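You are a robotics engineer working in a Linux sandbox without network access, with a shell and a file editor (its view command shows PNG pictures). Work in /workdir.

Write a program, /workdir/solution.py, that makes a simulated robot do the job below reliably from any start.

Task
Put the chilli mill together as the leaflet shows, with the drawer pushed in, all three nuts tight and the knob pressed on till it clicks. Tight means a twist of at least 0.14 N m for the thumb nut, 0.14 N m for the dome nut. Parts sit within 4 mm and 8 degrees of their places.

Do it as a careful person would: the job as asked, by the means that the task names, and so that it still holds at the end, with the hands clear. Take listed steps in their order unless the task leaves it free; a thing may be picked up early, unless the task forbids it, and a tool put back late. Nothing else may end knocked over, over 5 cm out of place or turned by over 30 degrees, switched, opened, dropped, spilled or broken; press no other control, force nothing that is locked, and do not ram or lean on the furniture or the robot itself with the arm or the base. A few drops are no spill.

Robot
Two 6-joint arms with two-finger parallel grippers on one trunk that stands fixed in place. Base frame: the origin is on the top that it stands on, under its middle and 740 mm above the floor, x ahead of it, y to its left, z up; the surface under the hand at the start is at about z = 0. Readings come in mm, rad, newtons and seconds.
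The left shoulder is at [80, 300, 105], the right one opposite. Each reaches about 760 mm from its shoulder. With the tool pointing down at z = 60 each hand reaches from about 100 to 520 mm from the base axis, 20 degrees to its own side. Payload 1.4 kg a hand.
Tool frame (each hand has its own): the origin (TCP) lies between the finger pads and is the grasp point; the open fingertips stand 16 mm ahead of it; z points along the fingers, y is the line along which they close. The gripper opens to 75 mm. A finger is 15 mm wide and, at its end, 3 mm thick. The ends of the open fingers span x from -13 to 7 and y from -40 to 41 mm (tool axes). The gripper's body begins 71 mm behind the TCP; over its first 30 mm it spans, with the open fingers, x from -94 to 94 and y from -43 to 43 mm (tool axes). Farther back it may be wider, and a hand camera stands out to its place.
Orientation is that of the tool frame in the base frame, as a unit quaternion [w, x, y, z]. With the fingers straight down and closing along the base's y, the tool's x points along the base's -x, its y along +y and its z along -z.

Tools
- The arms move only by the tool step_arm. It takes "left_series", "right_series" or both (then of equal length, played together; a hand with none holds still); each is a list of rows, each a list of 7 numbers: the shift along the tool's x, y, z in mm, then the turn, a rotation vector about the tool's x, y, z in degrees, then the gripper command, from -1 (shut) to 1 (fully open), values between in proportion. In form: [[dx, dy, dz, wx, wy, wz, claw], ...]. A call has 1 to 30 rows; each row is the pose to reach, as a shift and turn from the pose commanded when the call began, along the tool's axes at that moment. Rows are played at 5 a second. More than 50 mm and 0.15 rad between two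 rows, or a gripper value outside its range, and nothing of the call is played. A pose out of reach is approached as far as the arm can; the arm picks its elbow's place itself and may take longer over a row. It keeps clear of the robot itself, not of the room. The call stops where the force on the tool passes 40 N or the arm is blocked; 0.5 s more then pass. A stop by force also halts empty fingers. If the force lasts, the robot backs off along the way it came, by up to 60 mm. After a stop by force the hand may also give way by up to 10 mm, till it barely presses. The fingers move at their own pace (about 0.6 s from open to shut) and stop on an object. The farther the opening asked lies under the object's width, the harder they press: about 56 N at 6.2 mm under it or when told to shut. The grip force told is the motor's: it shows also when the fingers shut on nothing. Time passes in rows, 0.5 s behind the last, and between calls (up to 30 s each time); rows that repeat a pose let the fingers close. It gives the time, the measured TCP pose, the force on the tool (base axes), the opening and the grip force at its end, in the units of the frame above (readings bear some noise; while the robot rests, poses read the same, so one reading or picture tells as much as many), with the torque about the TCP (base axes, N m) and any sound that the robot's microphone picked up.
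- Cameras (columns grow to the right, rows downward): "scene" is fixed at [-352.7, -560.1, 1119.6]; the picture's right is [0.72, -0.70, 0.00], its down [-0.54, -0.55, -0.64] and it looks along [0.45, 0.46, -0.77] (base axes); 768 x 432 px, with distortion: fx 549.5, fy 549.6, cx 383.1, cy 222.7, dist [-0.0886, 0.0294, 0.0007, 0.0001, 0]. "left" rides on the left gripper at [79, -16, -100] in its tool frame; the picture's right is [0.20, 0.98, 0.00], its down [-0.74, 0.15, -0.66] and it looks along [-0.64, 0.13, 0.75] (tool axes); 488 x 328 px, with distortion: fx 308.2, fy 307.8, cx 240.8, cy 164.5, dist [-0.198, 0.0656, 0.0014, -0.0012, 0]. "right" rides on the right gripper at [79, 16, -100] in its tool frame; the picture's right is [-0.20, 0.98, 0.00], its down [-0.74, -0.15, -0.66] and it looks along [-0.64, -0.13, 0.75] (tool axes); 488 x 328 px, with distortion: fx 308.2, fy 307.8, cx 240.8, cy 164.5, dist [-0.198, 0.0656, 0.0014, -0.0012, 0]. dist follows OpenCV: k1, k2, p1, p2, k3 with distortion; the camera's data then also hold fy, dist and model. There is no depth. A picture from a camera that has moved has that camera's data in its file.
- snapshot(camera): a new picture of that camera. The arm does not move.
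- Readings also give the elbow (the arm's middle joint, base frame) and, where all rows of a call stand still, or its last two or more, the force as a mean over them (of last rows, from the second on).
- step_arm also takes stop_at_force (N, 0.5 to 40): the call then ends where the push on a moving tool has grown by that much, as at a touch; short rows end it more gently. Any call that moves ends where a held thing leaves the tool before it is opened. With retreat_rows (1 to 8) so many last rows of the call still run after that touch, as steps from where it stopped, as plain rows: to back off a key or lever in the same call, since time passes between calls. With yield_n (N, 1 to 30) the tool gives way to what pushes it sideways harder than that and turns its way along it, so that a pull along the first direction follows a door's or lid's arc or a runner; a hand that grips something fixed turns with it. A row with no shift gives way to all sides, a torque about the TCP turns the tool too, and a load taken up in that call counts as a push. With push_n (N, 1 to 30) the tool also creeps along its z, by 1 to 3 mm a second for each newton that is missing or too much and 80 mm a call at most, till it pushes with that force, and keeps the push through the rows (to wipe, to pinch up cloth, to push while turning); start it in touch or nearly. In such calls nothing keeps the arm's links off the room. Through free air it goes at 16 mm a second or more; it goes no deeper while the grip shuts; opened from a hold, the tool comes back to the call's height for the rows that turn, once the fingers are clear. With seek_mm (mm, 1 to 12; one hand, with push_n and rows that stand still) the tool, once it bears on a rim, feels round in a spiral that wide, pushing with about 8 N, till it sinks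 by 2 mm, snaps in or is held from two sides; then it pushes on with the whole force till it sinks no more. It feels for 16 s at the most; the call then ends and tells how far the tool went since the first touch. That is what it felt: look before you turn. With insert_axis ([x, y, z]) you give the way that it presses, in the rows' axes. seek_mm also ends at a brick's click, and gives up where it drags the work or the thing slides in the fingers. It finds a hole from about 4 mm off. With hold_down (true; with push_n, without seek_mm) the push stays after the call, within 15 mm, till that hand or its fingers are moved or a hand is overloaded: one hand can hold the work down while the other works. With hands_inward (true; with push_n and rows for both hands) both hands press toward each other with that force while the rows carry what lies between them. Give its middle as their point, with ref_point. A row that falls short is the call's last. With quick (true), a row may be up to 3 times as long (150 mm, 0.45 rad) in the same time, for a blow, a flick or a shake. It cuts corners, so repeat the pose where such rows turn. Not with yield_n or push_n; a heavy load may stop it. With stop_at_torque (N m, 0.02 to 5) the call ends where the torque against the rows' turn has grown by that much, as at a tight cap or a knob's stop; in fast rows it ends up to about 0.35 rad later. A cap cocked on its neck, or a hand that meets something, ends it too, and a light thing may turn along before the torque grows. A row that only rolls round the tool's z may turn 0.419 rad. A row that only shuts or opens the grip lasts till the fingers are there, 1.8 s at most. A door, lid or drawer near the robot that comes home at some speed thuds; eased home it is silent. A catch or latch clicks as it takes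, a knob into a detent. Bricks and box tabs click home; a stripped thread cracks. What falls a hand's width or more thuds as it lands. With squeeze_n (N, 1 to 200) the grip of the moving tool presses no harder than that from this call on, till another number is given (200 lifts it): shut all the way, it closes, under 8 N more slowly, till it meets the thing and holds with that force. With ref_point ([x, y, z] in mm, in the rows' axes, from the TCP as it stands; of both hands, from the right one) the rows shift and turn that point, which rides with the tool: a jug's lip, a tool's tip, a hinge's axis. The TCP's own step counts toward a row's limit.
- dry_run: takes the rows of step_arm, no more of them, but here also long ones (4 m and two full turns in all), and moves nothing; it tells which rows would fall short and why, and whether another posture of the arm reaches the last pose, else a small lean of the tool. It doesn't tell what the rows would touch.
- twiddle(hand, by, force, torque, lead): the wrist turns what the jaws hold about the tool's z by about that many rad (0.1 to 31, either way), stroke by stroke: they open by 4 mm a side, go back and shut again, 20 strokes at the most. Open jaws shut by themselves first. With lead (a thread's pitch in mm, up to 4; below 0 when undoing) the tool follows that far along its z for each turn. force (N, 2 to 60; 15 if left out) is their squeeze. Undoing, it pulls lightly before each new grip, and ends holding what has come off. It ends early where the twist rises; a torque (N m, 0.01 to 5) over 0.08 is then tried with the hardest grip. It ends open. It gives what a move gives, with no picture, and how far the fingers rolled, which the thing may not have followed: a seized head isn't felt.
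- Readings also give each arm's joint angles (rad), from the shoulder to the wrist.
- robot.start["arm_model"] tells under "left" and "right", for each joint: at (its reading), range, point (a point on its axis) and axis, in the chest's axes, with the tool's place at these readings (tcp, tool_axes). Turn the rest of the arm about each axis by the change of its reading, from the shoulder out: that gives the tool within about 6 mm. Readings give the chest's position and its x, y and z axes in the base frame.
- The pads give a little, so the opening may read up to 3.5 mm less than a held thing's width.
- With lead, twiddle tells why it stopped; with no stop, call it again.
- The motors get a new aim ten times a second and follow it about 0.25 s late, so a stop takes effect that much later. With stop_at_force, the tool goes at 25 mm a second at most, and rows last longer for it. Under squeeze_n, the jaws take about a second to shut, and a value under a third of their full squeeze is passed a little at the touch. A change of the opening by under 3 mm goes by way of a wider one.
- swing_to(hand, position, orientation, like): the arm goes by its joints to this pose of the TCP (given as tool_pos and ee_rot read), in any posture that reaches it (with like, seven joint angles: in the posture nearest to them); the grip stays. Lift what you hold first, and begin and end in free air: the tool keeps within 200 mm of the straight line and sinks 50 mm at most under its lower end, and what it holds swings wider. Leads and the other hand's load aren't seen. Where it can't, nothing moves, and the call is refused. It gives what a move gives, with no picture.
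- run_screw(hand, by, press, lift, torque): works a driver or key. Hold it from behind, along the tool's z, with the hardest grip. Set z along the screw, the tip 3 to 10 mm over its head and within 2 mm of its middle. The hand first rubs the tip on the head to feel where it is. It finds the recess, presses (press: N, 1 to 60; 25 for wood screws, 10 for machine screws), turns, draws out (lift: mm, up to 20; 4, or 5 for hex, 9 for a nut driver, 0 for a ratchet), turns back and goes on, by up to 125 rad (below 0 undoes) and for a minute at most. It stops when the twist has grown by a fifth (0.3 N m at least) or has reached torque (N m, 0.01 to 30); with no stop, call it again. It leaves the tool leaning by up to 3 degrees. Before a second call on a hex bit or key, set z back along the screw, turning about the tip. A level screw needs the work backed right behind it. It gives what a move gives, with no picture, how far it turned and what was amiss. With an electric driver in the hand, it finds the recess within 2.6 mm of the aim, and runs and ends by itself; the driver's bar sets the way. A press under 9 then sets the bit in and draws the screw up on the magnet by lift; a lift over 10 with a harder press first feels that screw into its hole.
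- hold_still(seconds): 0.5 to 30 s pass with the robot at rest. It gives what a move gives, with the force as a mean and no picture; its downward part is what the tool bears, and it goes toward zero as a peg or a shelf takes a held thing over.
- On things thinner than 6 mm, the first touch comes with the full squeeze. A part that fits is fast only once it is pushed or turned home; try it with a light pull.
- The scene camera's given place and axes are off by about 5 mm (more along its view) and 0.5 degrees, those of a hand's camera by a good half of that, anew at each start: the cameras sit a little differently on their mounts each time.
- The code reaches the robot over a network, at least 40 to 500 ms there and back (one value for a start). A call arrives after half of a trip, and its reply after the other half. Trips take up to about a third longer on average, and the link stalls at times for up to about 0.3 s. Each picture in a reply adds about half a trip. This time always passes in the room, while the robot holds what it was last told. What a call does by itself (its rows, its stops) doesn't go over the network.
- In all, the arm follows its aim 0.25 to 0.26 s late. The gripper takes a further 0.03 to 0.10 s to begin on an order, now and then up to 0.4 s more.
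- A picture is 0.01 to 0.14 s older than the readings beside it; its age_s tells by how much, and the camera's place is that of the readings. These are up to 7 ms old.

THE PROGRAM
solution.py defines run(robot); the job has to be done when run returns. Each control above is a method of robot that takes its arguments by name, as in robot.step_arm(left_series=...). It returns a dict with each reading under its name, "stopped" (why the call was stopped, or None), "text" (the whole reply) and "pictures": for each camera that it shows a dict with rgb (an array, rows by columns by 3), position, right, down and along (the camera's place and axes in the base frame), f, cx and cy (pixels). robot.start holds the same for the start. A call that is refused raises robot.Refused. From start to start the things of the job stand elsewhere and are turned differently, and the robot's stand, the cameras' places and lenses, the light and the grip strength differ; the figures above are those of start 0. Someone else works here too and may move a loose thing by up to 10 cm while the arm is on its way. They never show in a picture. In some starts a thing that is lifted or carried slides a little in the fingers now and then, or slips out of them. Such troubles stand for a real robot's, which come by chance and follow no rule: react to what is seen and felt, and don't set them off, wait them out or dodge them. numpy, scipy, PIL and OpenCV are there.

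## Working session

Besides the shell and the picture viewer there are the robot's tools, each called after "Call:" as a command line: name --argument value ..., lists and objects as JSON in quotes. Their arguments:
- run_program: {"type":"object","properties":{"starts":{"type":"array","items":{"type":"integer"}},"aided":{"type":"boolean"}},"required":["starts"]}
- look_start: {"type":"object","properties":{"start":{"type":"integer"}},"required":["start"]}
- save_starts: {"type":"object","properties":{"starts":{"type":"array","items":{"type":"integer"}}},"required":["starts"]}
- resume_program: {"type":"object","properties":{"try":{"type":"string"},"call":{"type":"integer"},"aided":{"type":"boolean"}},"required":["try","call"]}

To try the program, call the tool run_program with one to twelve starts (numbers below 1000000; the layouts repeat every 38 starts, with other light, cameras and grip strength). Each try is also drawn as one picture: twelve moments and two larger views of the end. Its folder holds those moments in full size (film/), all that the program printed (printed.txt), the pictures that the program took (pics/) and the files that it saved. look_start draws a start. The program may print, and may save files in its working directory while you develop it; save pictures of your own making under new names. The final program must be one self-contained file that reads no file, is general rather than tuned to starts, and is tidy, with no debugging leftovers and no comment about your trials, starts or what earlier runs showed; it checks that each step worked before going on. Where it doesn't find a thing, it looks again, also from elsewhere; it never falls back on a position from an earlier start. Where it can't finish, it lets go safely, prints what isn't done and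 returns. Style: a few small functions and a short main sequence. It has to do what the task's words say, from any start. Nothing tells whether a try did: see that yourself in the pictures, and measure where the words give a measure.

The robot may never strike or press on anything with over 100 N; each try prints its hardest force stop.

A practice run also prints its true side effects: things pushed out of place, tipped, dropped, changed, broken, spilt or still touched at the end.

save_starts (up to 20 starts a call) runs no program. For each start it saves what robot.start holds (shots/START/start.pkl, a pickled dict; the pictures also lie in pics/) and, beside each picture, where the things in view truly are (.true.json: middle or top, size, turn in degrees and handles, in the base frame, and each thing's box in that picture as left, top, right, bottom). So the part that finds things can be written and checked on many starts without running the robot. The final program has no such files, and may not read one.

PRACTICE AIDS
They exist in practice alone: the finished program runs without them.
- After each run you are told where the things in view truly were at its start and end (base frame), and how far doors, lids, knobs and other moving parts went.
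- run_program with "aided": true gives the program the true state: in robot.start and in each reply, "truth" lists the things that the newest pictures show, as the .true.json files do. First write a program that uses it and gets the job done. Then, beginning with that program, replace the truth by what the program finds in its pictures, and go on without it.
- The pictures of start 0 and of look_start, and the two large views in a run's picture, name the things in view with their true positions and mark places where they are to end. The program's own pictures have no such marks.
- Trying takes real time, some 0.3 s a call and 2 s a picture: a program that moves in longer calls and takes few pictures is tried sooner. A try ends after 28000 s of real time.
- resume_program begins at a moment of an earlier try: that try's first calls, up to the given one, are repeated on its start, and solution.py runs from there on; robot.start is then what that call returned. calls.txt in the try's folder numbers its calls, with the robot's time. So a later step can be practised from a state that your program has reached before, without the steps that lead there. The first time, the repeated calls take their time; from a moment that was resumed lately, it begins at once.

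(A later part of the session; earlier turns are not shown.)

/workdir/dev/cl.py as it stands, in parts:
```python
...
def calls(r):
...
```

Call:
run_program --starts '[256,250,224,225,226,227,228,229,230,231,233,234]'

```text
start 256: the program ran to its end; ended at 1413 s after 859 calls; force stops 0; side effects: none; picture: runs/033_start256/film.png
truly, at the start (base frame, mm): mill drawer middle [167.0, 675.0, 30.0], turned 109.0 degrees; burr spindle middle [395.0, 655.0, 71.0], turned -90.0 degrees; burr ring middle [452.0, 643.0, 19.0], turned -149.0 degrees; mill hopper middle [420.0, 250.0, 39.0], turned -118.0 degrees; hopper lid middle [307.0, 668.0, 21.0], turned -166.0 degrees; spacer ring middle [178.0, 571.0, 16.0], turned 166.0 degrees; mill crank middle [154.0, 240.0, 13.0], turned 92.0 degrees; thumb nut middle [420.0, 425.0, 18.0], turned 79.0 degrees; thumb nut middle [306.0, 154.0, 18.0], turned -31.0 degrees; dome nut middle [245.0, 357.0, 20.0], turned 52.0 degrees; crank knob middle [312.0, 357.0, 28.0], turned 133.0 degrees; dip tub middle [310.0, -200.0, 17.0], turned -90.0 degrees; leaflet middle [464.0, -380.0, 133.0], turned -90.0 degrees; mill case middle [310.0, 510.0, 59.0], turned -90.0 degrees; white prep board middle [335.0, 510.0, 5.0], turned -90.0 degrees; red drumette middle [270.0, -62.0, 18.0], turned 176.0 degrees
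truly, at the end (base frame, mm): mill drawer middle [290.0, 510.0, 53.0], turned -90.0 degrees; mill hopper middle [316.0, 509.0, 119.0], turned -90.0 degrees; hopper lid middle [316.0, 510.0, 153.0], turned -175.0 degrees; spacer ring middle [317.0, 510.0, 169.0], turned 160.0 degrees; mill crank middle [315.0, 471.0, 188.0], turned -91.0 degrees; thumb nut middle [316.0, 444.0, 102.0], turned -44.0 degrees; thumb nut middle [316.0, 576.0, 102.0], turned -172.0 degrees; dome nut middle [316.0, 509.0, 197.0], turned -142.0 degrees; crank knob middle [315.0, 431.0, 199.0], turned 139.0 degrees; mill case middle [311.0, 510.0, 59.0], turned -90.0 degrees; leaflet middle [464.0, -380.0, 133.0], turned -90.0 degrees; white prep board middle [335.0, 510.0, 5.0], turned -90.0 degrees; dip tub middle [310.0, -200.0, 17.0], turned -90.0 degrees; leaflet middle [614.0, 538.0, 133.0], turned -92.0 degrees; brown drumette middle [270.0, 62.0, 18.0], turned -176.0 degrees; red drumette middle [270.0, -62.0, 18.0], turned 176.0 degrees
the mill is put together

start 250: the program ran to its end; ended at 2442 s after 1243 calls; force stops 0; side effects: none; picture: runs/033_start250/film.png
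truly, at the start (base frame, mm): mill drawer middle [393.0, 337.0, 31.0], turned -49.0 degrees; burr spindle middle [395.0, 155.0, 71.0], turned -90.0 degrees; burr ring middle [143.0, 71.0, 9.0], turned -107.0 degrees; mill hopper middle [409.0, -310.0, 39.0], turned -61.0 degrees; hopper lid middle [460.0, 177.0, 21.0], turned -13.0 degrees; spacer ring middle [282.0, 383.0, 16.0], turned 91.0 degrees; mill crank middle [458.0, 63.0, 23.0], turned 77.0 degrees; thumb nut middle [160.0, -252.0, 12.0], turned -84.0 degrees; thumb nut middle [156.0, -104.0, 8.0], turned 87.0 degrees; dome nut middle [254.0, -213.0, 20.0], turned -19.0 degrees; crank knob middle [254.0, -383.0, 18.0], turned -31.0 degrees; brown drumette middle [270.0, -438.0, 18.0], turned -176.0 degrees; yellow drumette middle [270.0, -499.0, 19.0], turned -2.0 degrees; oblong dish middle [270.0, -500.0, 6.0], turned 180.0 degrees; mill case middle [310.0, 10.0, 59.0], turned -90.0 degrees; white prep board middle [335.0, 10.0, 5.0], turned -90.0 degrees
truly, at the end (base frame, mm): mill drawer middle [291.0, 11.0, 53.0], turned -90.0 degrees; mill hopper middle [316.0, 10.0, 119.0], turned -90.0 degrees; hopper lid middle [316.0, 10.0, 153.0], turned 0.0 degrees; spacer ring middle [316.0, 10.0, 169.0], turned 94.0 degrees; mill crank middle [316.0, -27.0, 188.0], turned -90.0 degrees; thumb nut middle [315.0, -56.0, 102.0], turned -54.0 degrees; thumb nut middle [316.0, 76.0, 102.0], turned -158.0 degrees; dome nut middle [316.0, 11.0, 197.0], turned 102.0 degrees; crank knob middle [315.0, -67.0, 199.0], turned 53.0 degrees; brown drumette middle [270.0, -438.0, 18.0], turned -176.0 degrees; yellow drumette middle [270.0, -499.0, 19.0], turned -2.0 degrees; oblong dish middle [270.0, -500.0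, 6.0], turned 180.0 degrees; red drumette middle [270.0, -562.0, 18.0], turned 176.0 degrees; dip tub middle [310.0, -700.0, 17.0], turned -90.0 degrees
the knob is not found
the mill is put together

start 224: the program ran to its end; ended at 1807 s after 1198 calls; force stops 0; side effects: none; picture: runs/033_start224/film.png
truly, at the start (base frame, mm): mill drawer middle [261.0, 484.0, 31.0], turned 171.0 degrees; burr spindle middle [395.0, 255.0, 71.0], turned -90.0 degrees; burr ring middle [203.0, 352.0, 19.0], turned 47.0 degrees; mill hopper middle [390.0, -88.0, 39.0], turned 83.0 degrees; hopper lid middle [330.0, 259.0, 21.0], turned -104.0 degrees; spacer ring middle [431.0, 183.0, 16.0], turned 167.0 degrees; mill crank middle [437.0, 84.0, 23.0], turned -84.0 degrees; thumb nut middle [287.0, -53.0, 18.0], turned -88.0 degrees; thumb nut middle [147.0, -167.0, 8.0], turned 73.0 degrees; dome nut middle [289.0, -144.0, 20.0], turned -35.0 degrees; crank knob middle [126.0, -22.0, 18.0], turned -144.0 degrees; mill case middle [310.0, 110.0, 59.0], turned -90.0 degrees; yellow drumette middle [270.0, -399.0, 19.0], turned -2.0 degrees; oblong dish middle [270.0, -400.0, 6.0], turned 180.0 degrees; white prep board middle [335.0, 110.0, 5.0], turned -90.0 degrees; red drumette middle [270.0, -462.0, 18.0], turned 176.0 degrees
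truly, at the end (base frame, mm): mill drawer middle [290.0, 110.0, 53.0], turned -90.0 degrees; mill hopper middle [315.0, 110.0, 119.0], turned 91.0 degrees; hopper lid middle [315.0, 108.0, 153.0], turned -89.0 degrees; spacer ring middle [315.0, 108.0, 169.0], turned -161.0 degrees; mill crank middle [314.0, 71.0, 188.0], turned -92.0 degrees; thumb nut middle [315.0, 176.0, 102.0], turned 148.0 degrees; thumb nut middle [315.0, 44.0, 102.0], turned -1.0 degrees; dome nut middle [315.0, 109.0, 197.0], turned 139.0 degrees; crank knob middle [312.0, 31.0, 199.0], turned -154.0 degrees; yellow drumette middle [270.0, -399.0, 19.0], turned -2.0 degrees; red drumette middle [270.0, -462.0, 18.0], turned 176.0 degrees; brown drumette middle [270.0, -338.0, 18.0], turned -176.0 degrees; oblong dish middle [270.0, -400.0, 6.0], turned 180.0 degrees; dip tub middle [310.0, -600.0, 17.0], turned -90.0 degrees; mill case middle [310.0, 110.0, 59.0], turned -90.0 degrees; white prep board middle [336.0, 110.0, 5.0], turned -90.0 degrees
the burr ring does not go down
the knob is not on its seat
the mill is put together

start 225: the program ran to its end; ended at 2214 s after 986 calls; force stops 1, the hardest at 40 N; side effects: none; picture: runs/033_start225/film.png
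truly, at the start (base frame, mm): mill drawer middle [297.0, 506.0, 29.0], turned 20.0 degrees; burr spindle middle [395.0, 255.0, 71.0], turned -90.0 degrees; burr ring middle [389.0, 374.0, 19.0], turned 1.0 degrees; mill hopper middle [357.0, -67.0, 39.0], turned -170.0 degrees; hopper lid middle [170.0, 179.0, 19.0], turned -95.0 degrees; spacer ring middle [273.0, 392.0, 16.0], turned -65.0 degrees; mill crank middle [136.0, -126.0, 13.0], turned -136.0 degrees; thumb nut middle [162.0, -224.0, 8.0], turned -63.0 degrees; thumb nut middle [152.0, 109.0, 8.0], turned 131.0 degrees; dome nut middle [334.0, -207.0, 20.0], turned -44.0 degrees; crank knob middle [75.0, -38.0, 13.0], turned -92.0 degrees; brown drumette middle [270.0, -338.0, 18.0], turned -176.0 degrees; mill case middle [310.0, 110.0, 59.0], turned -90.0 degrees; yellow drumette middle [270.0, -399.0, 19.0], turned -2.0 degrees; oblong dish middle [270.0, -400.0, 6.0], turned 180.0 degrees; white prep board middle [335.0, 110.0, 5.0], turned -90.0 degrees
truly, at the end (base frame, mm): mill drawer middle [290.0, 111.0, 53.0], turned -90.0 degrees; mill hopper middle [316.0, 111.0, 119.0], turned -89.0 degrees; hopper lid middle [316.0, 110.0, 153.0], turned -89.0 degrees; spacer ring middle [316.0, 110.0, 169.0], turned -64.0 degrees; mill crank middle [316.0, 72.0, 188.0], turned -90.0 degrees; thumb nut middle [316.0, 45.0, 102.0], turned 92.0 degrees; thumb nut middle [316.0, 177.0, 102.0], turned -103.0 degrees; dome nut middle [316.0, 110.0, 197.0], turned 127.0 degrees; crank knob middle [316.0, 32.0, 199.0], turned -134.0 degrees; yellow drumette middle [270.0, -399.0, 19.0], turned -2.0 degrees; brown drumette middle [270.0, -338.0, 18.0], turned -176.0 degrees; red drumette middle [270.0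, -462.0, 18.0], turned 176.0 degrees; oblong dish middle [270.0, -400.0, 6.0], turned 180.0 degrees; dip tub middle [310.0, -600.0, 17.0], turned -90.0 degrees; mill case middle [311.0, 111.0, 59.0], turned -90.0 degrees; white prep board middle [335.0, 110.0, 5.0], turned -90.0 degrees
the left arm does not get to its place
the right arm does not get to its place
the mill is put together

start 226: the program ran to its end; ended at 4493 s after 1671 calls; force stops 6, the hardest at 40 N; side effects: none; picture: runs/033_start226/film.png
truly, at the start (base frame, mm): mill drawer middle [179.0, 183.0, 31.0], turned 67.0 degrees; burr spindle middle [395.0, 55.0, 71.0], turned -90.0 degrees; burr ring middle [168.0, -233.0, 17.0], turned -149.0 degrees; mill hopper middle [344.0, -307.0, 39.0], turned -90.0 degrees; hopper lid middle [405.0, 171.0, 21.0], turned -150.0 degrees; spacer ring middle [94.0, 23.0, 6.0], turned -135.0 degrees; mill crank middle [239.0, 43.0, 23.0], turned 3.0 degrees; thumb nut middle [447.0, -13.0, 18.0], turned -90.0 degrees; thumb nut middle [250.0, -355.0, 18.0], turned 78.0 degrees; dome nut middle [193.0, -151.0, 20.0], turned -143.0 degrees; crank knob middle [229.0, -227.0, 28.0], turned -86.0 degrees; mill case middle [310.0, -90.0, 59.0], turned -90.0 degrees; white prep board middle [335.0, -90.0, 5.0], turned -90.0 degrees; leaflet middle [615.0, -107.0, 133.0], turned -91.0 degrees; yellow drumette middle [270.0, -599.0, 19.0], turned -2.0 degrees; oblong dish middle [270.0, -600.0, 6.0], turned 180.0 degrees
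truly, at the end (base frame, mm): mill drawer middle [470.0, -168.0, 53.0], turned -90.0 degrees; burr spindle middle [495.0, -169.0, 137.0], turned 170.0 degrees; mill hopper middle [494.0, -169.0, 119.0], turned -90.0 degrees; hopper lid middle [495.0, -169.0, 153.0], turned 179.0 degrees; spacer ring middle [496.0, -169.0, 169.0], turned -53.0 degrees; mill crank middle [578.0, -520.0, 9.0], turned 132.0 degrees; thumb nut middle [494.0, -103.0, 102.0], turned 141.0 degrees; thumb nut middle [495.0, -235.0, 102.0], turned -50.0 degrees; dome nut middle [243.0, -77.0, 20.0], turned -141.0 degrees; crank knob middle [283.0, -151.0, 28.0], turned -84.0 degrees; brown drumette middle [266.0, -550.0, 18.0], turned -174.0 degrees; yellow drumette middle [269.0, -611.0, 19.0], turned 0.0 degrees; oblong dish middle [268.0, -613.0, 6.0], turned -178.0 degrees; red drumette middle [270.0, -673.0, 18.0], turned 177.0 degrees; mill case middle [490.0, -169.0, 59.0], turned -90.0 degrees
the thumb nut does not get tight
the thumb nut is not on its seat
the right arm was stopped on its way
the right arm was stopped on its way
the crank is not on its seat
the crank is not found
the crank is not found
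no grip on the crank leads to its place
no grip on the crank leads to its place
no grip on the crank leads to its place
not done: crank, dome nut, knob

start 227: the program ran to its end; ended at 1754 s after 947 calls; force stops 0; side effects: none; picture: runs/033_start227/film.png
truly, at the start (base frame, mm): mill drawer middle [339.0, 557.0, 31.0], turned 108.0 degrees; burr spindle middle [395.0, 355.0, 71.0], turned -90.0 degrees; burr ring middle [159.0, 468.0, 14.0], turned 2.0 degrees; mill hopper middle [410.0, 56.0, 39.0], turned -180.0 degrees; hopper lid middle [416.0, 414.0, 21.0], turned -4.0 degrees; spacer ring middle [182.0, 525.0, 16.0], turned -38.0 degrees; mill crank middle [162.0, 241.0, 20.0], turned 119.0 degrees; thumb nut middle [420.0, 295.0, 18.0], turned 105.0 degrees; thumb nut middle [165.0, 68.0, 10.0], turned -34.0 degrees; dome nut middle [466.0, 154.0, 20.0], turned 2.0 degrees; crank knob middle [133.0, -98.0, 18.0], turned -46.0 degrees; mill case middle [310.0, 210.0, 59.0], turned -90.0 degrees; white prep board middle [335.0, 210.0, 5.0], turned -90.0 degrees; brown drumette middle [270.0, -238.0, 18.0], turned -176.0 degrees; yellow drumette middle [270.0, -299.0, 19.0], turned -2.0 degrees; oblong dish middle [270.0, -300.0, 6.0], turned 180.0 degrees
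truly, at the end (base frame, mm): mill drawer middle [292.0, 210.0, 53.0], turned -90.0 degrees; mill hopper middle [316.0, 210.0, 119.0], turned -90.0 degrees; hopper lid middle [316.0, 210.0, 153.0], turned 0.0 degrees; spacer ring middle [317.0, 210.0, 169.0], turned -38.0 degrees; mill crank middle [315.0, 172.0, 188.0], turned -91.0 degrees; thumb nut middle [316.0, 276.0, 102.0], turned 33.0 degrees; thumb nut middle [316.0, 144.0, 102.0], turned -75.0 degrees; dome nut middle [316.0, 210.0, 197.0], turned 96.0 degrees; crank knob middle [315.0, 132.0, 199.0], turned -54.0 degrees; red drumette middle [270.0, -362.0, 18.0], turned 176.0 degrees; dip tub middle [310.0, -500.0, 17.0], turned -90.0 degrees; yellow drumette middle [270.0, -299.0, 19.0], turned -2.0 degrees; oblong dish middle [270.0, -300.0, 6.0], turned 180.0 degrees; mill case middle [311.0, 210.0, 59.0], turned -90.0 degrees; brown drumette middle [270.0, -238.0, 18.0], turned -176.0 degrees; white prep board middle [335.0, 210.0, 5.0], turned -90.0 degrees
the mill is put together

start 228: the program ran to its end; ended at 3044 s after 1227 calls; force stops 0; side effects: none; picture: runs/033_start228/film.png
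truly, at the start (base frame, mm): mill drawer middle [288.0, 407.0, 28.0], turned 72.0 degrees; burr spindle middle [395.0, 155.0, 71.0], turned -90.0 degrees; burr ring middle [433.0, 8.0, 19.0], turned -172.0 degrees; mill hopper middle [467.0, -236.0, 39.0], turned -85.0 degrees; hopper lid middle [252.0, 163.0, 21.0], turned -11.0 degrees; spacer ring middle [467.0, 199.0, 16.0], turned 64.0 degrees; mill crank middle [299.0, -344.0, 23.0], turned -109.0 degrees; thumb nut middle [162.0, -82.0, 12.0], turned 90.0 degrees; thumb nut middle [360.0, -186.0, 18.0], turned 168.0 degrees; dome nut middle [154.0, -230.0, 10.0], turned 119.0 degrees; crank knob middle [157.0, -141.0, 18.0], turned -127.0 degrees; oblong dish middle [270.0, -500.0, 6.0], turned 180.0 degrees; leaflet middle [610.0, 92.0, 133.0], turned -90.0 degrees; mill case middle [310.0, 10.0, 59.0], turned -90.0 degrees; white prep board middle [335.0, 10.0, 5.0], turned -90.0 degrees; red drumette middle [270.0, -562.0, 18.0], turned 176.0 degrees
truly, at the end (base frame, mm): mill drawer middle [291.0, 9.0, 53.0], turned -90.0 degrees; burr spindle middle [316.0, 11.0, 137.0], turned -147.0 degrees; mill hopper middle [316.0, 10.0, 119.0], turned -91.0 degrees; hopper lid middle [315.0, 11.0, 153.0], turned -10.0 degrees; spacer ring middle [317.0, 11.0, 169.0], turned 85.0 degrees; mill crank middle [400.0, -242.0, 19.0], turned -75.0 degrees; thumb nut middle [316.0, 76.0, 102.0], turned 102.0 degrees; thumb nut middle [315.0, -56.0, 102.0], turned 19.0 degrees; dome nut middle [154.0, -230.0, 10.0], turned 119.0 degrees; crank knob middle [157.0, -141.0, 18.0], turned -127.0 degrees; brown drumette middle [270.0, -438.0, 18.0], turned -176.0 degrees; yellow drumette middle [270.0, -499.0,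 19.0], turned -2.0 degrees; oblong dish middle [270.0, -500.0, 6.0], turned 180.0 degrees; red drumette middle [270.0, -562.0, 18.0], turned 176.0 degrees; dip tub middle [310.0, -700.0, 17.0], turned -90.0 degrees
the left arm was stopped on its way
the left arm was stopped on its way
the right arm was stopped on its way
the fingers do not close on the crank
the fingers do not close on the crank
the fingers do not close on the crank
no grip on the crank leads to its place
no grip on the crank leads to its place
no grip on the crank leads to its place
no grip on the crank leads to its place
not done: crank, dome nut, knob

start 229: the program ran to its end; ended at 1392 s after 768 calls; force stops 0; side effects: none; picture: runs/033_start229/film.png
truly, at the start (base frame, mm): burr spindle middle [345.0, 155.0, 71.0], turned -90.0 degrees; burr ring middle [140.0, 146.0, 19.0], turned -64.0 degrees; mill hopper middle [101.0, -108.0, 35.0], turned -72.0 degrees; hopper lid middle [302.0, 239.0, 21.0], turned -77.0 degrees; spacer ring middle [69.0, 48.0, 6.0], turned -85.0 degrees; mill crank middle [364.0, -329.0, 23.0], turned -61.0 degrees; thumb nut middle [392.0, 59.0, 18.0], turned 173.0 degrees; dome nut middle [415.0, -129.0, 20.0], turned 8.0 degrees; crank knob middle [398.0, -78.0, 28.0], turned -127.0 degrees; brown drumette middle [220.0, -438.0, 18.0], turned -176.0 degrees; oblong dish middle [220.0, -500.0, 6.0], turned 180.0 degrees; yellow drumette middle [220.0, -499.0, 19.0], turned -2.0 degrees; mill case middle [260.0, 10.0, 59.0], turned -90.0 degrees; white prep board middle [285.0, 10.0, 5.0], turned -90.0 degrees; leaflet middle [564.0, 10.0, 133.0], turned -91.0 degrees; red drumette middle [220.0, -562.0, 18.0], turned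 176.0 degrees
truly, at the end (base frame, mm): mill drawer middle [240.0, 10.0, 53.0], turned -90.0 degrees; mill hopper middle [265.0, 10.0, 119.0], turned -90.0 degrees; hopper lid middle [266.0, 10.0, 153.0], turned -70.0 degrees; spacer ring middle [266.0, 10.0, 169.0], turned -13.0 degrees; mill crank middle [266.0, -28.0, 188.0], turned -91.0 degrees; thumb nut middle [265.0, 76.0, 102.0], turned 29.0 degrees; thumb nut middle [265.0, -56.0, 102.0], turned 122.0 degrees; dome nut middle [266.0, 10.0, 197.0], turned -174.0 degrees; crank knob middle [265.0, -68.0, 199.0], turned -128.0 degrees; brown drumette middle [220.0, -438.0, 18.0], turned -176.0 degrees; yellow drumette middle [220.0, -499.0, 19.0], turned -2.0 degrees; oblong dish middle [220.0, -500.0, 6.0], turned 180.0 degrees; red drumette middle [220.0, -562.0, 18.0], turned 176.0 degrees; dip tub middle [260.0, -700.0, 17.0], turned -90.0 degrees
the mill is put together

start 230: the program ran to its end; ended at 1312 s after 763 calls; force stops 0; side effects: none; picture: runs/033_start230/film.png
truly, at the start (base frame, mm): mill drawer middle [251.0, 361.0, 31.0], turned 146.0 degrees; burr spindle middle [395.0, 155.0, 71.0], turned -90.0 degrees; burr ring middle [476.0, -4.0, 19.0], turned -162.0 degrees; mill hopper middle [402.0, -289.0, 39.0], turned -103.0 degrees; hopper lid middle [433.0, 277.0, 21.0], turned -7.0 degrees; spacer ring middle [170.0, 251.0, 14.0], turned -100.0 degrees; mill crank middle [294.0, -123.0, 23.0], turned 18.0 degrees; thumb nut middle [203.0, 56.0, 18.0], turned -167.0 degrees; thumb nut middle [491.0, -154.0, 18.0], turned 8.0 degrees; dome nut middle [208.0, -303.0, 20.0], turned -158.0 degrees; crank knob middle [297.0, -207.0, 28.0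], turned 51.0 degrees; brown drumette middle [270.0, -438.0, 18.0], turned -176.0 degrees; yellow drumette middle [270.0, -499.0, 19.0], turned -2.0 degrees; oblong dish middle [270.0, -500.0, 6.0], turned 180.0 degrees; mill case middle [310.0, 10.0, 59.0], turned -90.0 degrees; white prep board middle [335.0, 10.0, 5.0], turned -90.0 degrees
truly, at the end (base frame, mm): mill drawer middle [291.0, 11.0, 53.0], turned -90.0 degrees; mill hopper middle [316.0, 10.0, 119.0], turned -90.0 degrees; hopper lid middle [317.0, 10.0, 153.0], turned -1.0 degrees; spacer ring middle [317.0, 10.0, 169.0], turned 98.0 degrees; mill crank middle [316.0, -29.0, 188.0], turned -91.0 degrees; thumb nut middle [315.0, 76.0, 102.0], turned 62.0 degrees; thumb nut middle [315.0, -56.0, 102.0], turned -103.0 degrees; dome nut middle [316.0, 10.0, 197.0], turned -37.0 degrees; crank knob middle [315.0, -68.0, 199.0], turned 49.0 degrees; brown drumette middle [270.0, -438.0, 18.0], turned -176.0 degrees; yellow drumette middle [270.0, -499.0, 19.0], turned -2.0 degrees; oblong dish middle [270.0, -500.0, 6.0], turned 180.0 degrees; red drumette middle [270.0, -562.0, 18.0], turned 176.0 degrees; dip tub middle [310.0, -700.0, 17.0], turned -90.0 degrees
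the mill is put together

start 231: the program ran to its end; ended at 1366 s after 728 calls; force stops 0; side effects: none; picture: runs/033_start231/film.png
truly, at the start (base frame, mm): mill drawer middle [356.0, 293.0, 31.0], turned -19.0 degrees; burr spindle middle [395.0, 155.0, 71.0], turned -90.0 degrees; burr ring middle [426.0, 21.0, 19.0], turned 124.0 degrees; mill hopper middle [413.0, -183.0, 39.0], turned -13.0 degrees; hopper lid middle [136.0, 112.0, 11.0], turned 91.0 degrees; spacer ring middle [445.0, 148.0, 16.0], turned 170.0 degrees; mill crank middle [240.0, -268.0, 23.0], turned -57.0 degrees; thumb nut middle [188.0, 11.0, 18.0], turned 27.0 degrees; thumb nut middle [438.0, -76.0, 18.0], turned 5.0 degrees; dome nut middle [142.0, -85.0, 10.0], turned 4.0 degrees; crank knob middle [402.0, -328.0, 28.0], turned -103.0 degrees; oblong dish middle [270.0, -500.0, 6.0], turned 180.0 degrees; mill case middle [310.0, 10.0, 59.0], turned -90.0 degrees; white prep board middle [335.0, 10.0, 5.0], turned -90.0 degrees; red drumette middle [270.0, -562.0, 18.0], turned 176.0 degrees; leaflet middle [621.0, -2.0, 133.0], turned -90.0 degrees
truly, at the end (base frame, mm): mill drawer middle [290.0, 10.0, 53.0], turned -90.0 degrees; mill hopper middle [316.0, 10.0, 119.0], turned -90.0 degrees; hopper lid middle [317.0, 10.0, 153.0], turned 89.0 degrees; spacer ring middle [317.0, 10.0, 169.0], turned 89.0 degrees; mill crank middle [316.0, -28.0, 188.0], turned -90.0 degrees; thumb nut middle [315.0, 76.0, 102.0], turned -158.0 degrees; thumb nut middle [315.0, -56.0, 102.0], turned -138.0 degrees; dome nut middle [316.0, 10.0, 197.0], turned 180.0 degrees; crank knob middle [316.0, -68.0, 199.0], turned -102.0 degrees; brown drumette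 middle [270.0, -438.0, 18.0], turned -176.0 degrees; yellow drumette middle [270.0, -499.0, 19.0], turned -2.0 degrees; oblong dish middle [270.0, -500.0, 6.0], turned 180.0 degrees; red drumette middle [270.0, -562.0, 18.0], turned 176.0 degrees; dip tub middle [310.0, -700.0, 17.0], turned -90.0 degrees
the mill is put together

start 233: the program ran to its end; ended at 1466 s after 854 calls; force stops 0; side effects: none; picture: runs/033_start233/film.png
truly, at the start (base frame, mm): mill drawer middle [420.0, 200.0, 31.0], turned 0.0 degrees; burr spindle middle [395.0, 105.0, 71.0], turned -90.0 degrees; burr ring middle [149.0, -70.0, 9.0], turned 70.0 degrees; mill hopper middle [424.0, -325.0, 39.0], turned 36.0 degrees; hopper lid middle [434.0, -98.0, 21.0], turned 69.0 degrees; spacer ring middle [169.0, 152.0, 13.0], turned -47.0 degrees; mill crank middle [130.0, 11.0, 13.0], turned -143.0 degrees; thumb nut middle [260.0, -282.0, 18.0], turned -60.0 degrees; thumb nut middle [299.0, -430.0, 10.0], turned 30.0 degrees; dome nut middle [150.0, -222.0, 10.0], turned -125.0 degrees; crank knob middle [163.0, -147.0, 18.0], turned 65.0 degrees; brown drumette middle [270.0, -488.0, 18.0], turned -176.0 degrees; mill case middle [310.0, -40.0, 59.0], turned -90.0 degrees; white prep board middle [335.0, -40.0, 5.0], turned -90.0 degrees; oblong dish middle [270.0, -550.0, 6.0], turned 180.0 degrees; leaflet middle [615.0, -40.0, 133.0], turned -90.0 degrees
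truly, at the end (base frame, mm): mill drawer middle [291.0, -39.0, 53.0], turned -90.0 degrees; mill hopper middle [316.0, -40.0, 119.0], turned 90.0 degrees; hopper lid middle [315.0, -41.0, 153.0], turned 60.0 degrees; spacer ring middle [315.0, -41.0, 169.0], turned -145.0 degrees; mill crank middle [316.0, -79.0, 188.0], turned -90.0 degrees; thumb nut middle [315.0, 26.0, 102.0], turned 166.0 degrees; thumb nut middle [316.0, -106.0, 102.0], turned 40.0 degrees; dome nut middle [315.0, -41.0, 197.0], turned 103.0 degrees; crank knob middle [316.0, -119.0, 199.0], turned 66.0 degrees; brown drumette middle [270.0, -488.0, 18.0], turned -176.0 degrees; yellow drumette middle [270.0, -549.0, 19.0], turned -2.0 degrees; oblong dish middle [270.0, -550.0, 6.0], turned 180.0 degrees; red drumette middle [270.0, -612.0, 18.0], turned 176.0 degrees; mill case middle [311.0, -40.0, 59.0], turned -90.0 degrees; dip tub middle [310.0, -750.0, 17.0], turned -90.0 degrees; white prep board middle [335.0, -40.0, 5.0], turned -90.0 degrees
the mill is put together

start 234: the program ran to its end; ended at 1452 s after 813 calls; force stops 0; side effects: none; picture: runs/033_start234/film.png
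truly, at the start (base frame, mm): mill drawer middle [224.0, 374.0, 31.0], turned -101.0 degrees; burr spindle middle [395.0, 205.0, 71.0], turned -90.0 degrees; burr ring middle [211.0, -72.0, 19.0], turned -168.0 degrees; mill hopper middle [342.0, -140.0, 39.0], turned 178.0 degrees; hopper lid middle [458.0, 162.0, 21.0], turned -96.0 degrees; spacer ring middle [302.0, 274.0, 16.0], turned 115.0 degrees; mill crank middle [246.0, -301.0, 23.0], turned 45.0 degrees; thumb nut middle [146.0, 47.0, 8.0], turned 13.0 degrees; thumb nut middle [480.0, -130.0, 18.0], turned 100.0 degrees; dome nut middle [268.0, -214.0, 20.0], turned -111.0 degrees; crank knob middle [152.0, -82.0, 18.0], turned -84.0 degrees; yellow drumette middle [270.0, -449.0, 19.0], turned -2.0 degrees; oblong dish middle [270.0, -450.0, 6.0], turned 180.0 degrees; mill case middle [310.0, 60.0, 59.0], turned -90.0 degrees; white prep board middle [335.0, 60.0, 5.0], turned -90.0 degrees; red drumette middle [270.0, -512.0, 18.0], turned 176.0 degrees
truly, at the end (base frame, mm): mill drawer middle [291.0, 60.0, 53.0], turned -90.0 degrees; mill hopper middle [316.0, 61.0, 119.0], turned -90.0 degrees; hopper lid middle [316.0, 60.0, 153.0], turned -91.0 degrees; spacer ring middle [316.0, 60.0, 169.0], turned 119.0 degrees; mill crank middle [316.0, 22.0, 188.0], turned -90.0 degrees; thumb nut middle [315.0, 126.0, 102.0], turned -127.0 degrees; thumb nut middle [315.0, -6.0, 102.0], turned -67.0 degrees; dome nut middle [316.0, 60.0, 197.0], turned 63.0 degrees; crank knob middle [316.0, -18.0, 199.0], turned -81.0 degrees; brown drumette middle [270.0, -388.0, 18.0], turned -176.0 degrees; yellow drumette middle [270.0, -449.0, 19.0], turned -2.0 degrees; oblong dish middle [270.0, -450.0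, 6.0], turned 180.0 degrees; red drumette middle [270.0, -512.0, 18.0], turned 176.0 degrees; dip tub middle [310.0, -650.0, 17.0], turned -90.0 degrees; mill case middle [310.0, 60.0, 59.0], turned -90.0 degrees; white prep board middle [335.0, 60.0, 5.0], turned -90.0 degrees
the mill is put together
```

```bash
cd /workdir/runs; python - <<'EOF'
import glob,os,collections,time
B=collections.defaultdict(list)
for d in glob.glob('*_start*'):
    fs=glob.glob(d+'/pics/*.png')+glob.glob(d+'/*.*')
    if not fs: continue
    t=[os.path.getmtime(f) for f in fs]; n=len(open(d+'/calls.txt').readlines()) if os.path.exists(d+'/calls.txt') else 0
    B[d[:3]].append((min(t),max(t),n,d[9:]))
for k in sorted(B)[-14:]:
    v=B[k]; t0=min(x[0] for x in v)
    print(k,len(v),time.strftime('%d %H:%M',time.gmtime(t0)),' '.join('%s:%d-%d(%d)'%(x[3],(x[0]-t0)/60,(x[1]-t0)/60,x[2]) for x in sorted(v)))
EOF
for r in 226 228 225; do echo == $r; grep -n -i "stop\(ped\|s\)\|blocked" 033_start$r/calls.txt | grep -v -i torque | cut -c1-220 | head -12; done; head -3 033_start228/calls.txt | cut -c1-200
```

```text
017 4 01 00:00 12:0-29964681(107) 17:0-29964681(102) 3:0-29964681(111) 18:0-29964682(131)
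018 5 01 00:00 4:0-29964692(159) 21:0-29964695(205) 14:0-29964714(420) 19:0-29964718(546) 26:0-29964731(698)
019 12 01 00:00 9:0-29964795(54) 31:0-29964797(88) 22:0-29964798(83) 30:0-29964798(113) 13:0-29964799(100) 1:0-29964799(64) 15:0-29964800(150) 7:0-29964803(228) 27:0-29964804(217) 35:0-29964804(182) 20:0-29964806(278) 37:0-29964811(528)
020 12 01 00:00 42:0-29964870(538) 66:0-29964873(604) 50:0-29964882(855) 62:0-29964882(774) 40:0-29964889(751) 71:0-29964891(824) 59:0-29964894(772) 65:0-29964895(770) 43:0-29964896(820) 54:0-29964898(949) 47:0-29964909(936) 48:0-29964911(931)
021 6 01 00:00 2:0-29964928(611) 5:0-29964928(694) 1:0-29964928(406) 0:0-29964928(406) 4:0-29964928(621) 3:0-29964929(582)
022 12 01 00:00 66:0-29964964(176) 62:0-29964966(158) 107:0-29964998(666) 47:0-29965009(694) 89:0-29965018(770) 71:0-29965019(857) 42:0-29965020(867) 77:0-29965021(821) 113:0-29965033(958) 50:0-29965033(1131) 48:0-29965035(832) 103:0-29965058(1372)
023 12 01 00:00 1:0-29965137(505) 10:0-29965137(615) 6:0-29965140(663) 4:0-29965141(611) 8:0-29965141(642) 5:0-29965142(643) 3:0-29965142(758) 7:0-29965143(716) 2:0-29965144(695) 0:0-29965144(609) 11:0-29965145(556) 9:0-29965150(824)
024 12 01 00:00 128:0-29965227(758) 117:0-29965232(846) 114:0-29965233(844) 120:0-29965236(789) 150:0-29965238(833) 125:0-29965238(960) 146:0-29965241(887) 139:0-29965245(893) 137:0-29965248(877) 122:0-29965250(889) 131:0-29965252(1022) 148:0-29965265(1252)
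025 12 01 00:00 178:0-29965347(737) 171:0-29965349(823) 170:0-29965349(750) 186:0-29965350(821) 188:0-29965350(798) 163:0-29965352(768) 180:0-29965359(945) 179:0-29965359(659) 181:0-29965360(886) 160:0-29965362(830) 183:0-29965367(1173) 169:0-29965367(1005)
026 12 01 00:00 200:0-29965419(672) 191:0-29965427(727) 197:0-29965429(790) 201:0-29965430(801) 195:0-29965431(786) 193:0-29965432(770) 190:0-29965433(857) 198:0-29965433(806) 196:0-29965438(882) 192:0-29965440(1015) 194:0-29965448(1156) 199:0-29965464(1363)
028 1 01 00:00 200:0-29965506(524)
029 12 01 00:00 206:0-29965725(629) 209:0-29965736(713) 202:0-29965737(748) 208:0-29965737(730) 211:0-29965737(1030) 204:0-29965738(811) 205:0-29965741(827) 203:0-29965742(805) 237:0-29965743(862) 210:0-29965743(874) 207:0-29965745(862) 232:0-29965746(839)
031 12 01 00:00 218:0-29965817(850) 213:0-29965822(734) 220:0-29965827(775) 223:0-29965829(786) 222:0-29965829(937) 212:0-29965830(1114) 217:0-29965832(853) 215:0-29965832(765) 221:0-29965833(953) 214:0-29965834(998) 219:0-29965835(949) 216:0-29965835(1041)
033 12 01 00:00 231:0-29965910(728) 229:0-29965911(768) 230:0-29965911(763) 233:0-29965912(854) 234:0-29965913(813) 256:0-29965916(859) 227:0-29965924(947) 224:0-29965926(1198) 225:0-29965928(986) 250:0-29965933(1233) 228:0-29965946(1227) 226:0-29966003(1671)
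== 226
== 228
== 225
1 0.8 s swing_to
2 2.6 s step_arm
3 3.8 s step_arm
```

View /workdir/runs/033_start226/film.png

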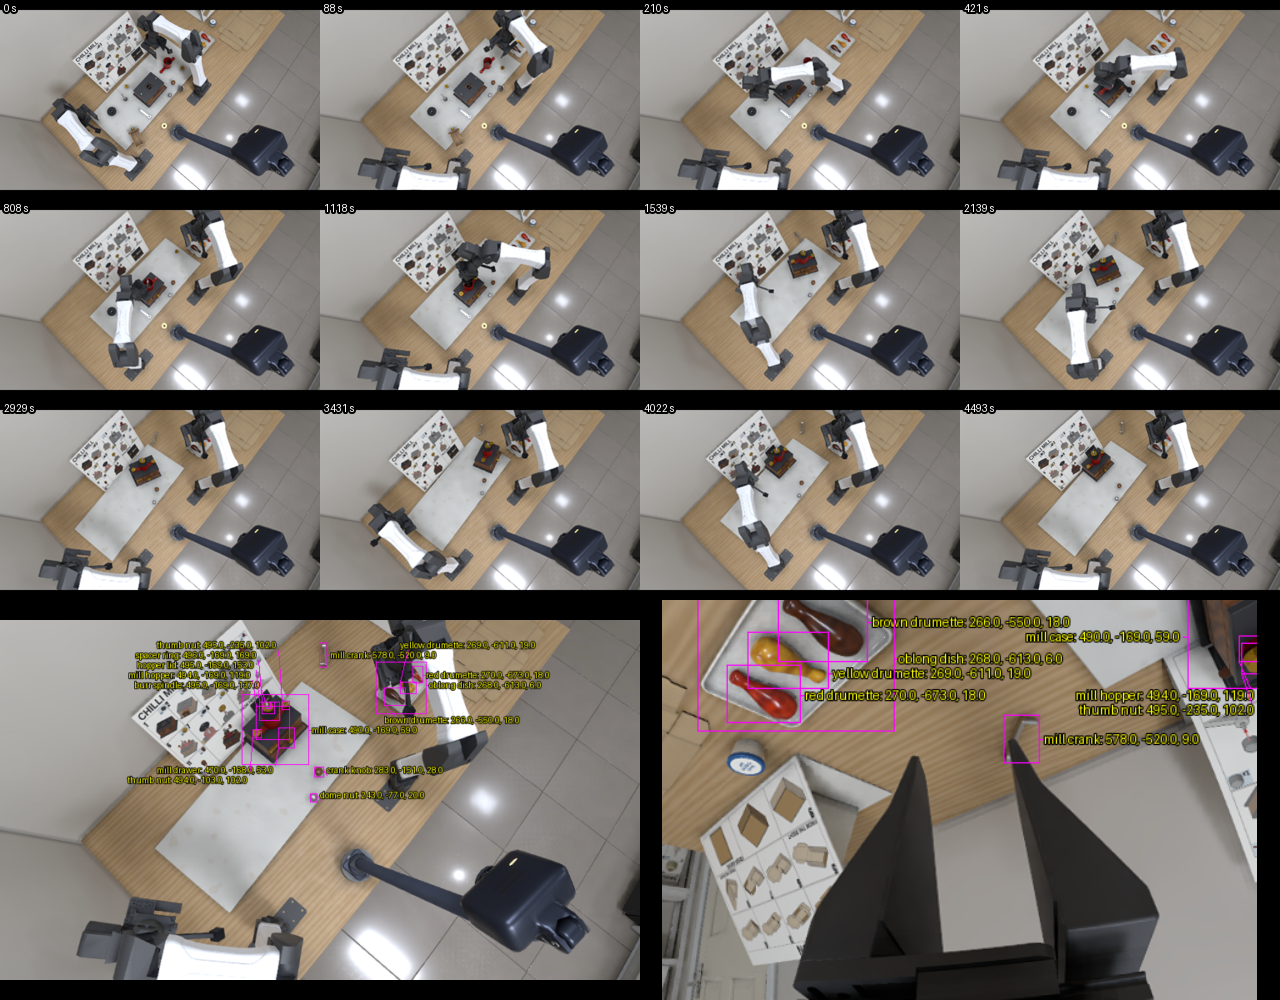

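View /workdir/runs/033_start228/film.png

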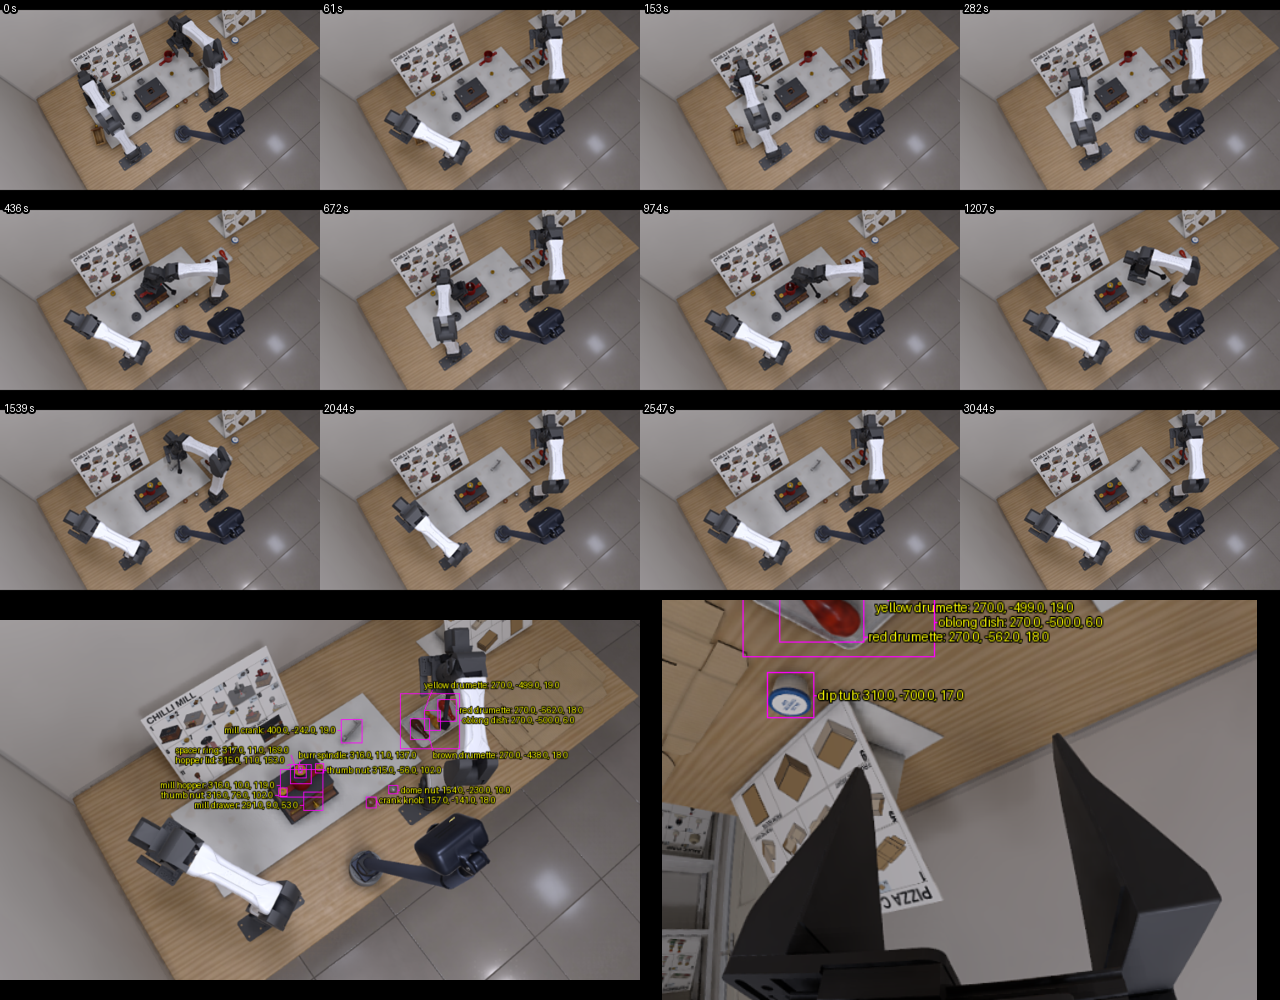

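```bash
cd /workdir/dev; cat pm.py | head -30; for r in 226 228; do awk '$2>1180 && $2<1480' /workdir/runs/033_start$r/calls.txt | sed -n '1p;$p'; done; grep -v "step_arm$\|snapshot$\|swing_to$\|dry_run$" /workdir/runs/033_start226/calls.txt | head; A=$(awk '$2>1190{print $1; exit}' /workdir/runs/033_start226/calls.txt); B=$(awk '$2>1500{print $1; exit}' /workdir/runs/033_start226/calls.txt); python pm.py 033_226 $A-$B; cp /tmp/a.png /tmp/a226.png; A=$(awk '$2>1150{print $1; exit}' /workdir/runs/033_start228/calls.txt); B=$(awk '$2>1450{print $1; exit}' /workdir/runs/033_start228/calls.txt); python pm.py 033_228 $A-$B
```

```text
"""pm.py run lo hi : montage of the program's pictures between calls; prints camera places"""
import sys,glob,json,os,cv2,numpy as np
def pics(run):
    d='/workdir/runs/%s_start%s'%tuple(run.split('_'))
    calls=[l.split() for l in open(d+'/calls.txt')]; sn=[(int(c[0]),float(c[1])) for c in calls if c[3]=='snapshot']
    fs=sorted((f for f in glob.glob(d+'/pics/*.png') if not os.path.basename(f).startswith('000')),key=lambda f:int(os.path.basename(f).split('_')[0]))
    assert len(fs)==len(sn),(len(fs),len(sn))
    return [(n,t,f) for (n,t),f in zip(sn,fs)]
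if __name__=='__main__':
    run=sys.argv[1]; sel=[]
    for a in sys.argv[2:]:
        lo,hi=(map(int,a.split('-')) if '-' in a else (int(a),)*2); sel+=[p for p in pics(run) if lo<=p[0]<=hi]
    ims=[]
    for n,t,f in sel:
        im=cv2.imread(f); j=json.load(open(f[:-3]+'json')); im=np.uint8(255*(im/255)**.75)
        im=cv2.resize(im[::-1,::-1] if 'scene' not in f else im,(488,328)).copy()
        cv2.putText(im,'%d %.0fs %s %s'%(n,t,f.split('_')[-1][0],np.round(j['position']).astype(int)),(4,16),0,.5,(0,255,255),1); ims.append(im)
    k=3 if len(ims)<=9 else 4
    ims+=[ims[0]*0]*(-len(ims)%k); m=np.vstack([np.hstack(ims[i:i+k]) for i in range(0,len(ims),k)])
    cv2.imwrite('/tmp/a.png',m if k==3 else cv2.resize(m,None,fx=.8,fy=.8,interpolation=cv2.INTER_AREA))
735 1180.3 s step_arm
898 1468.0 s snapshot
703 1180.7 s step_arm
809 1479.4 s snapshot
```

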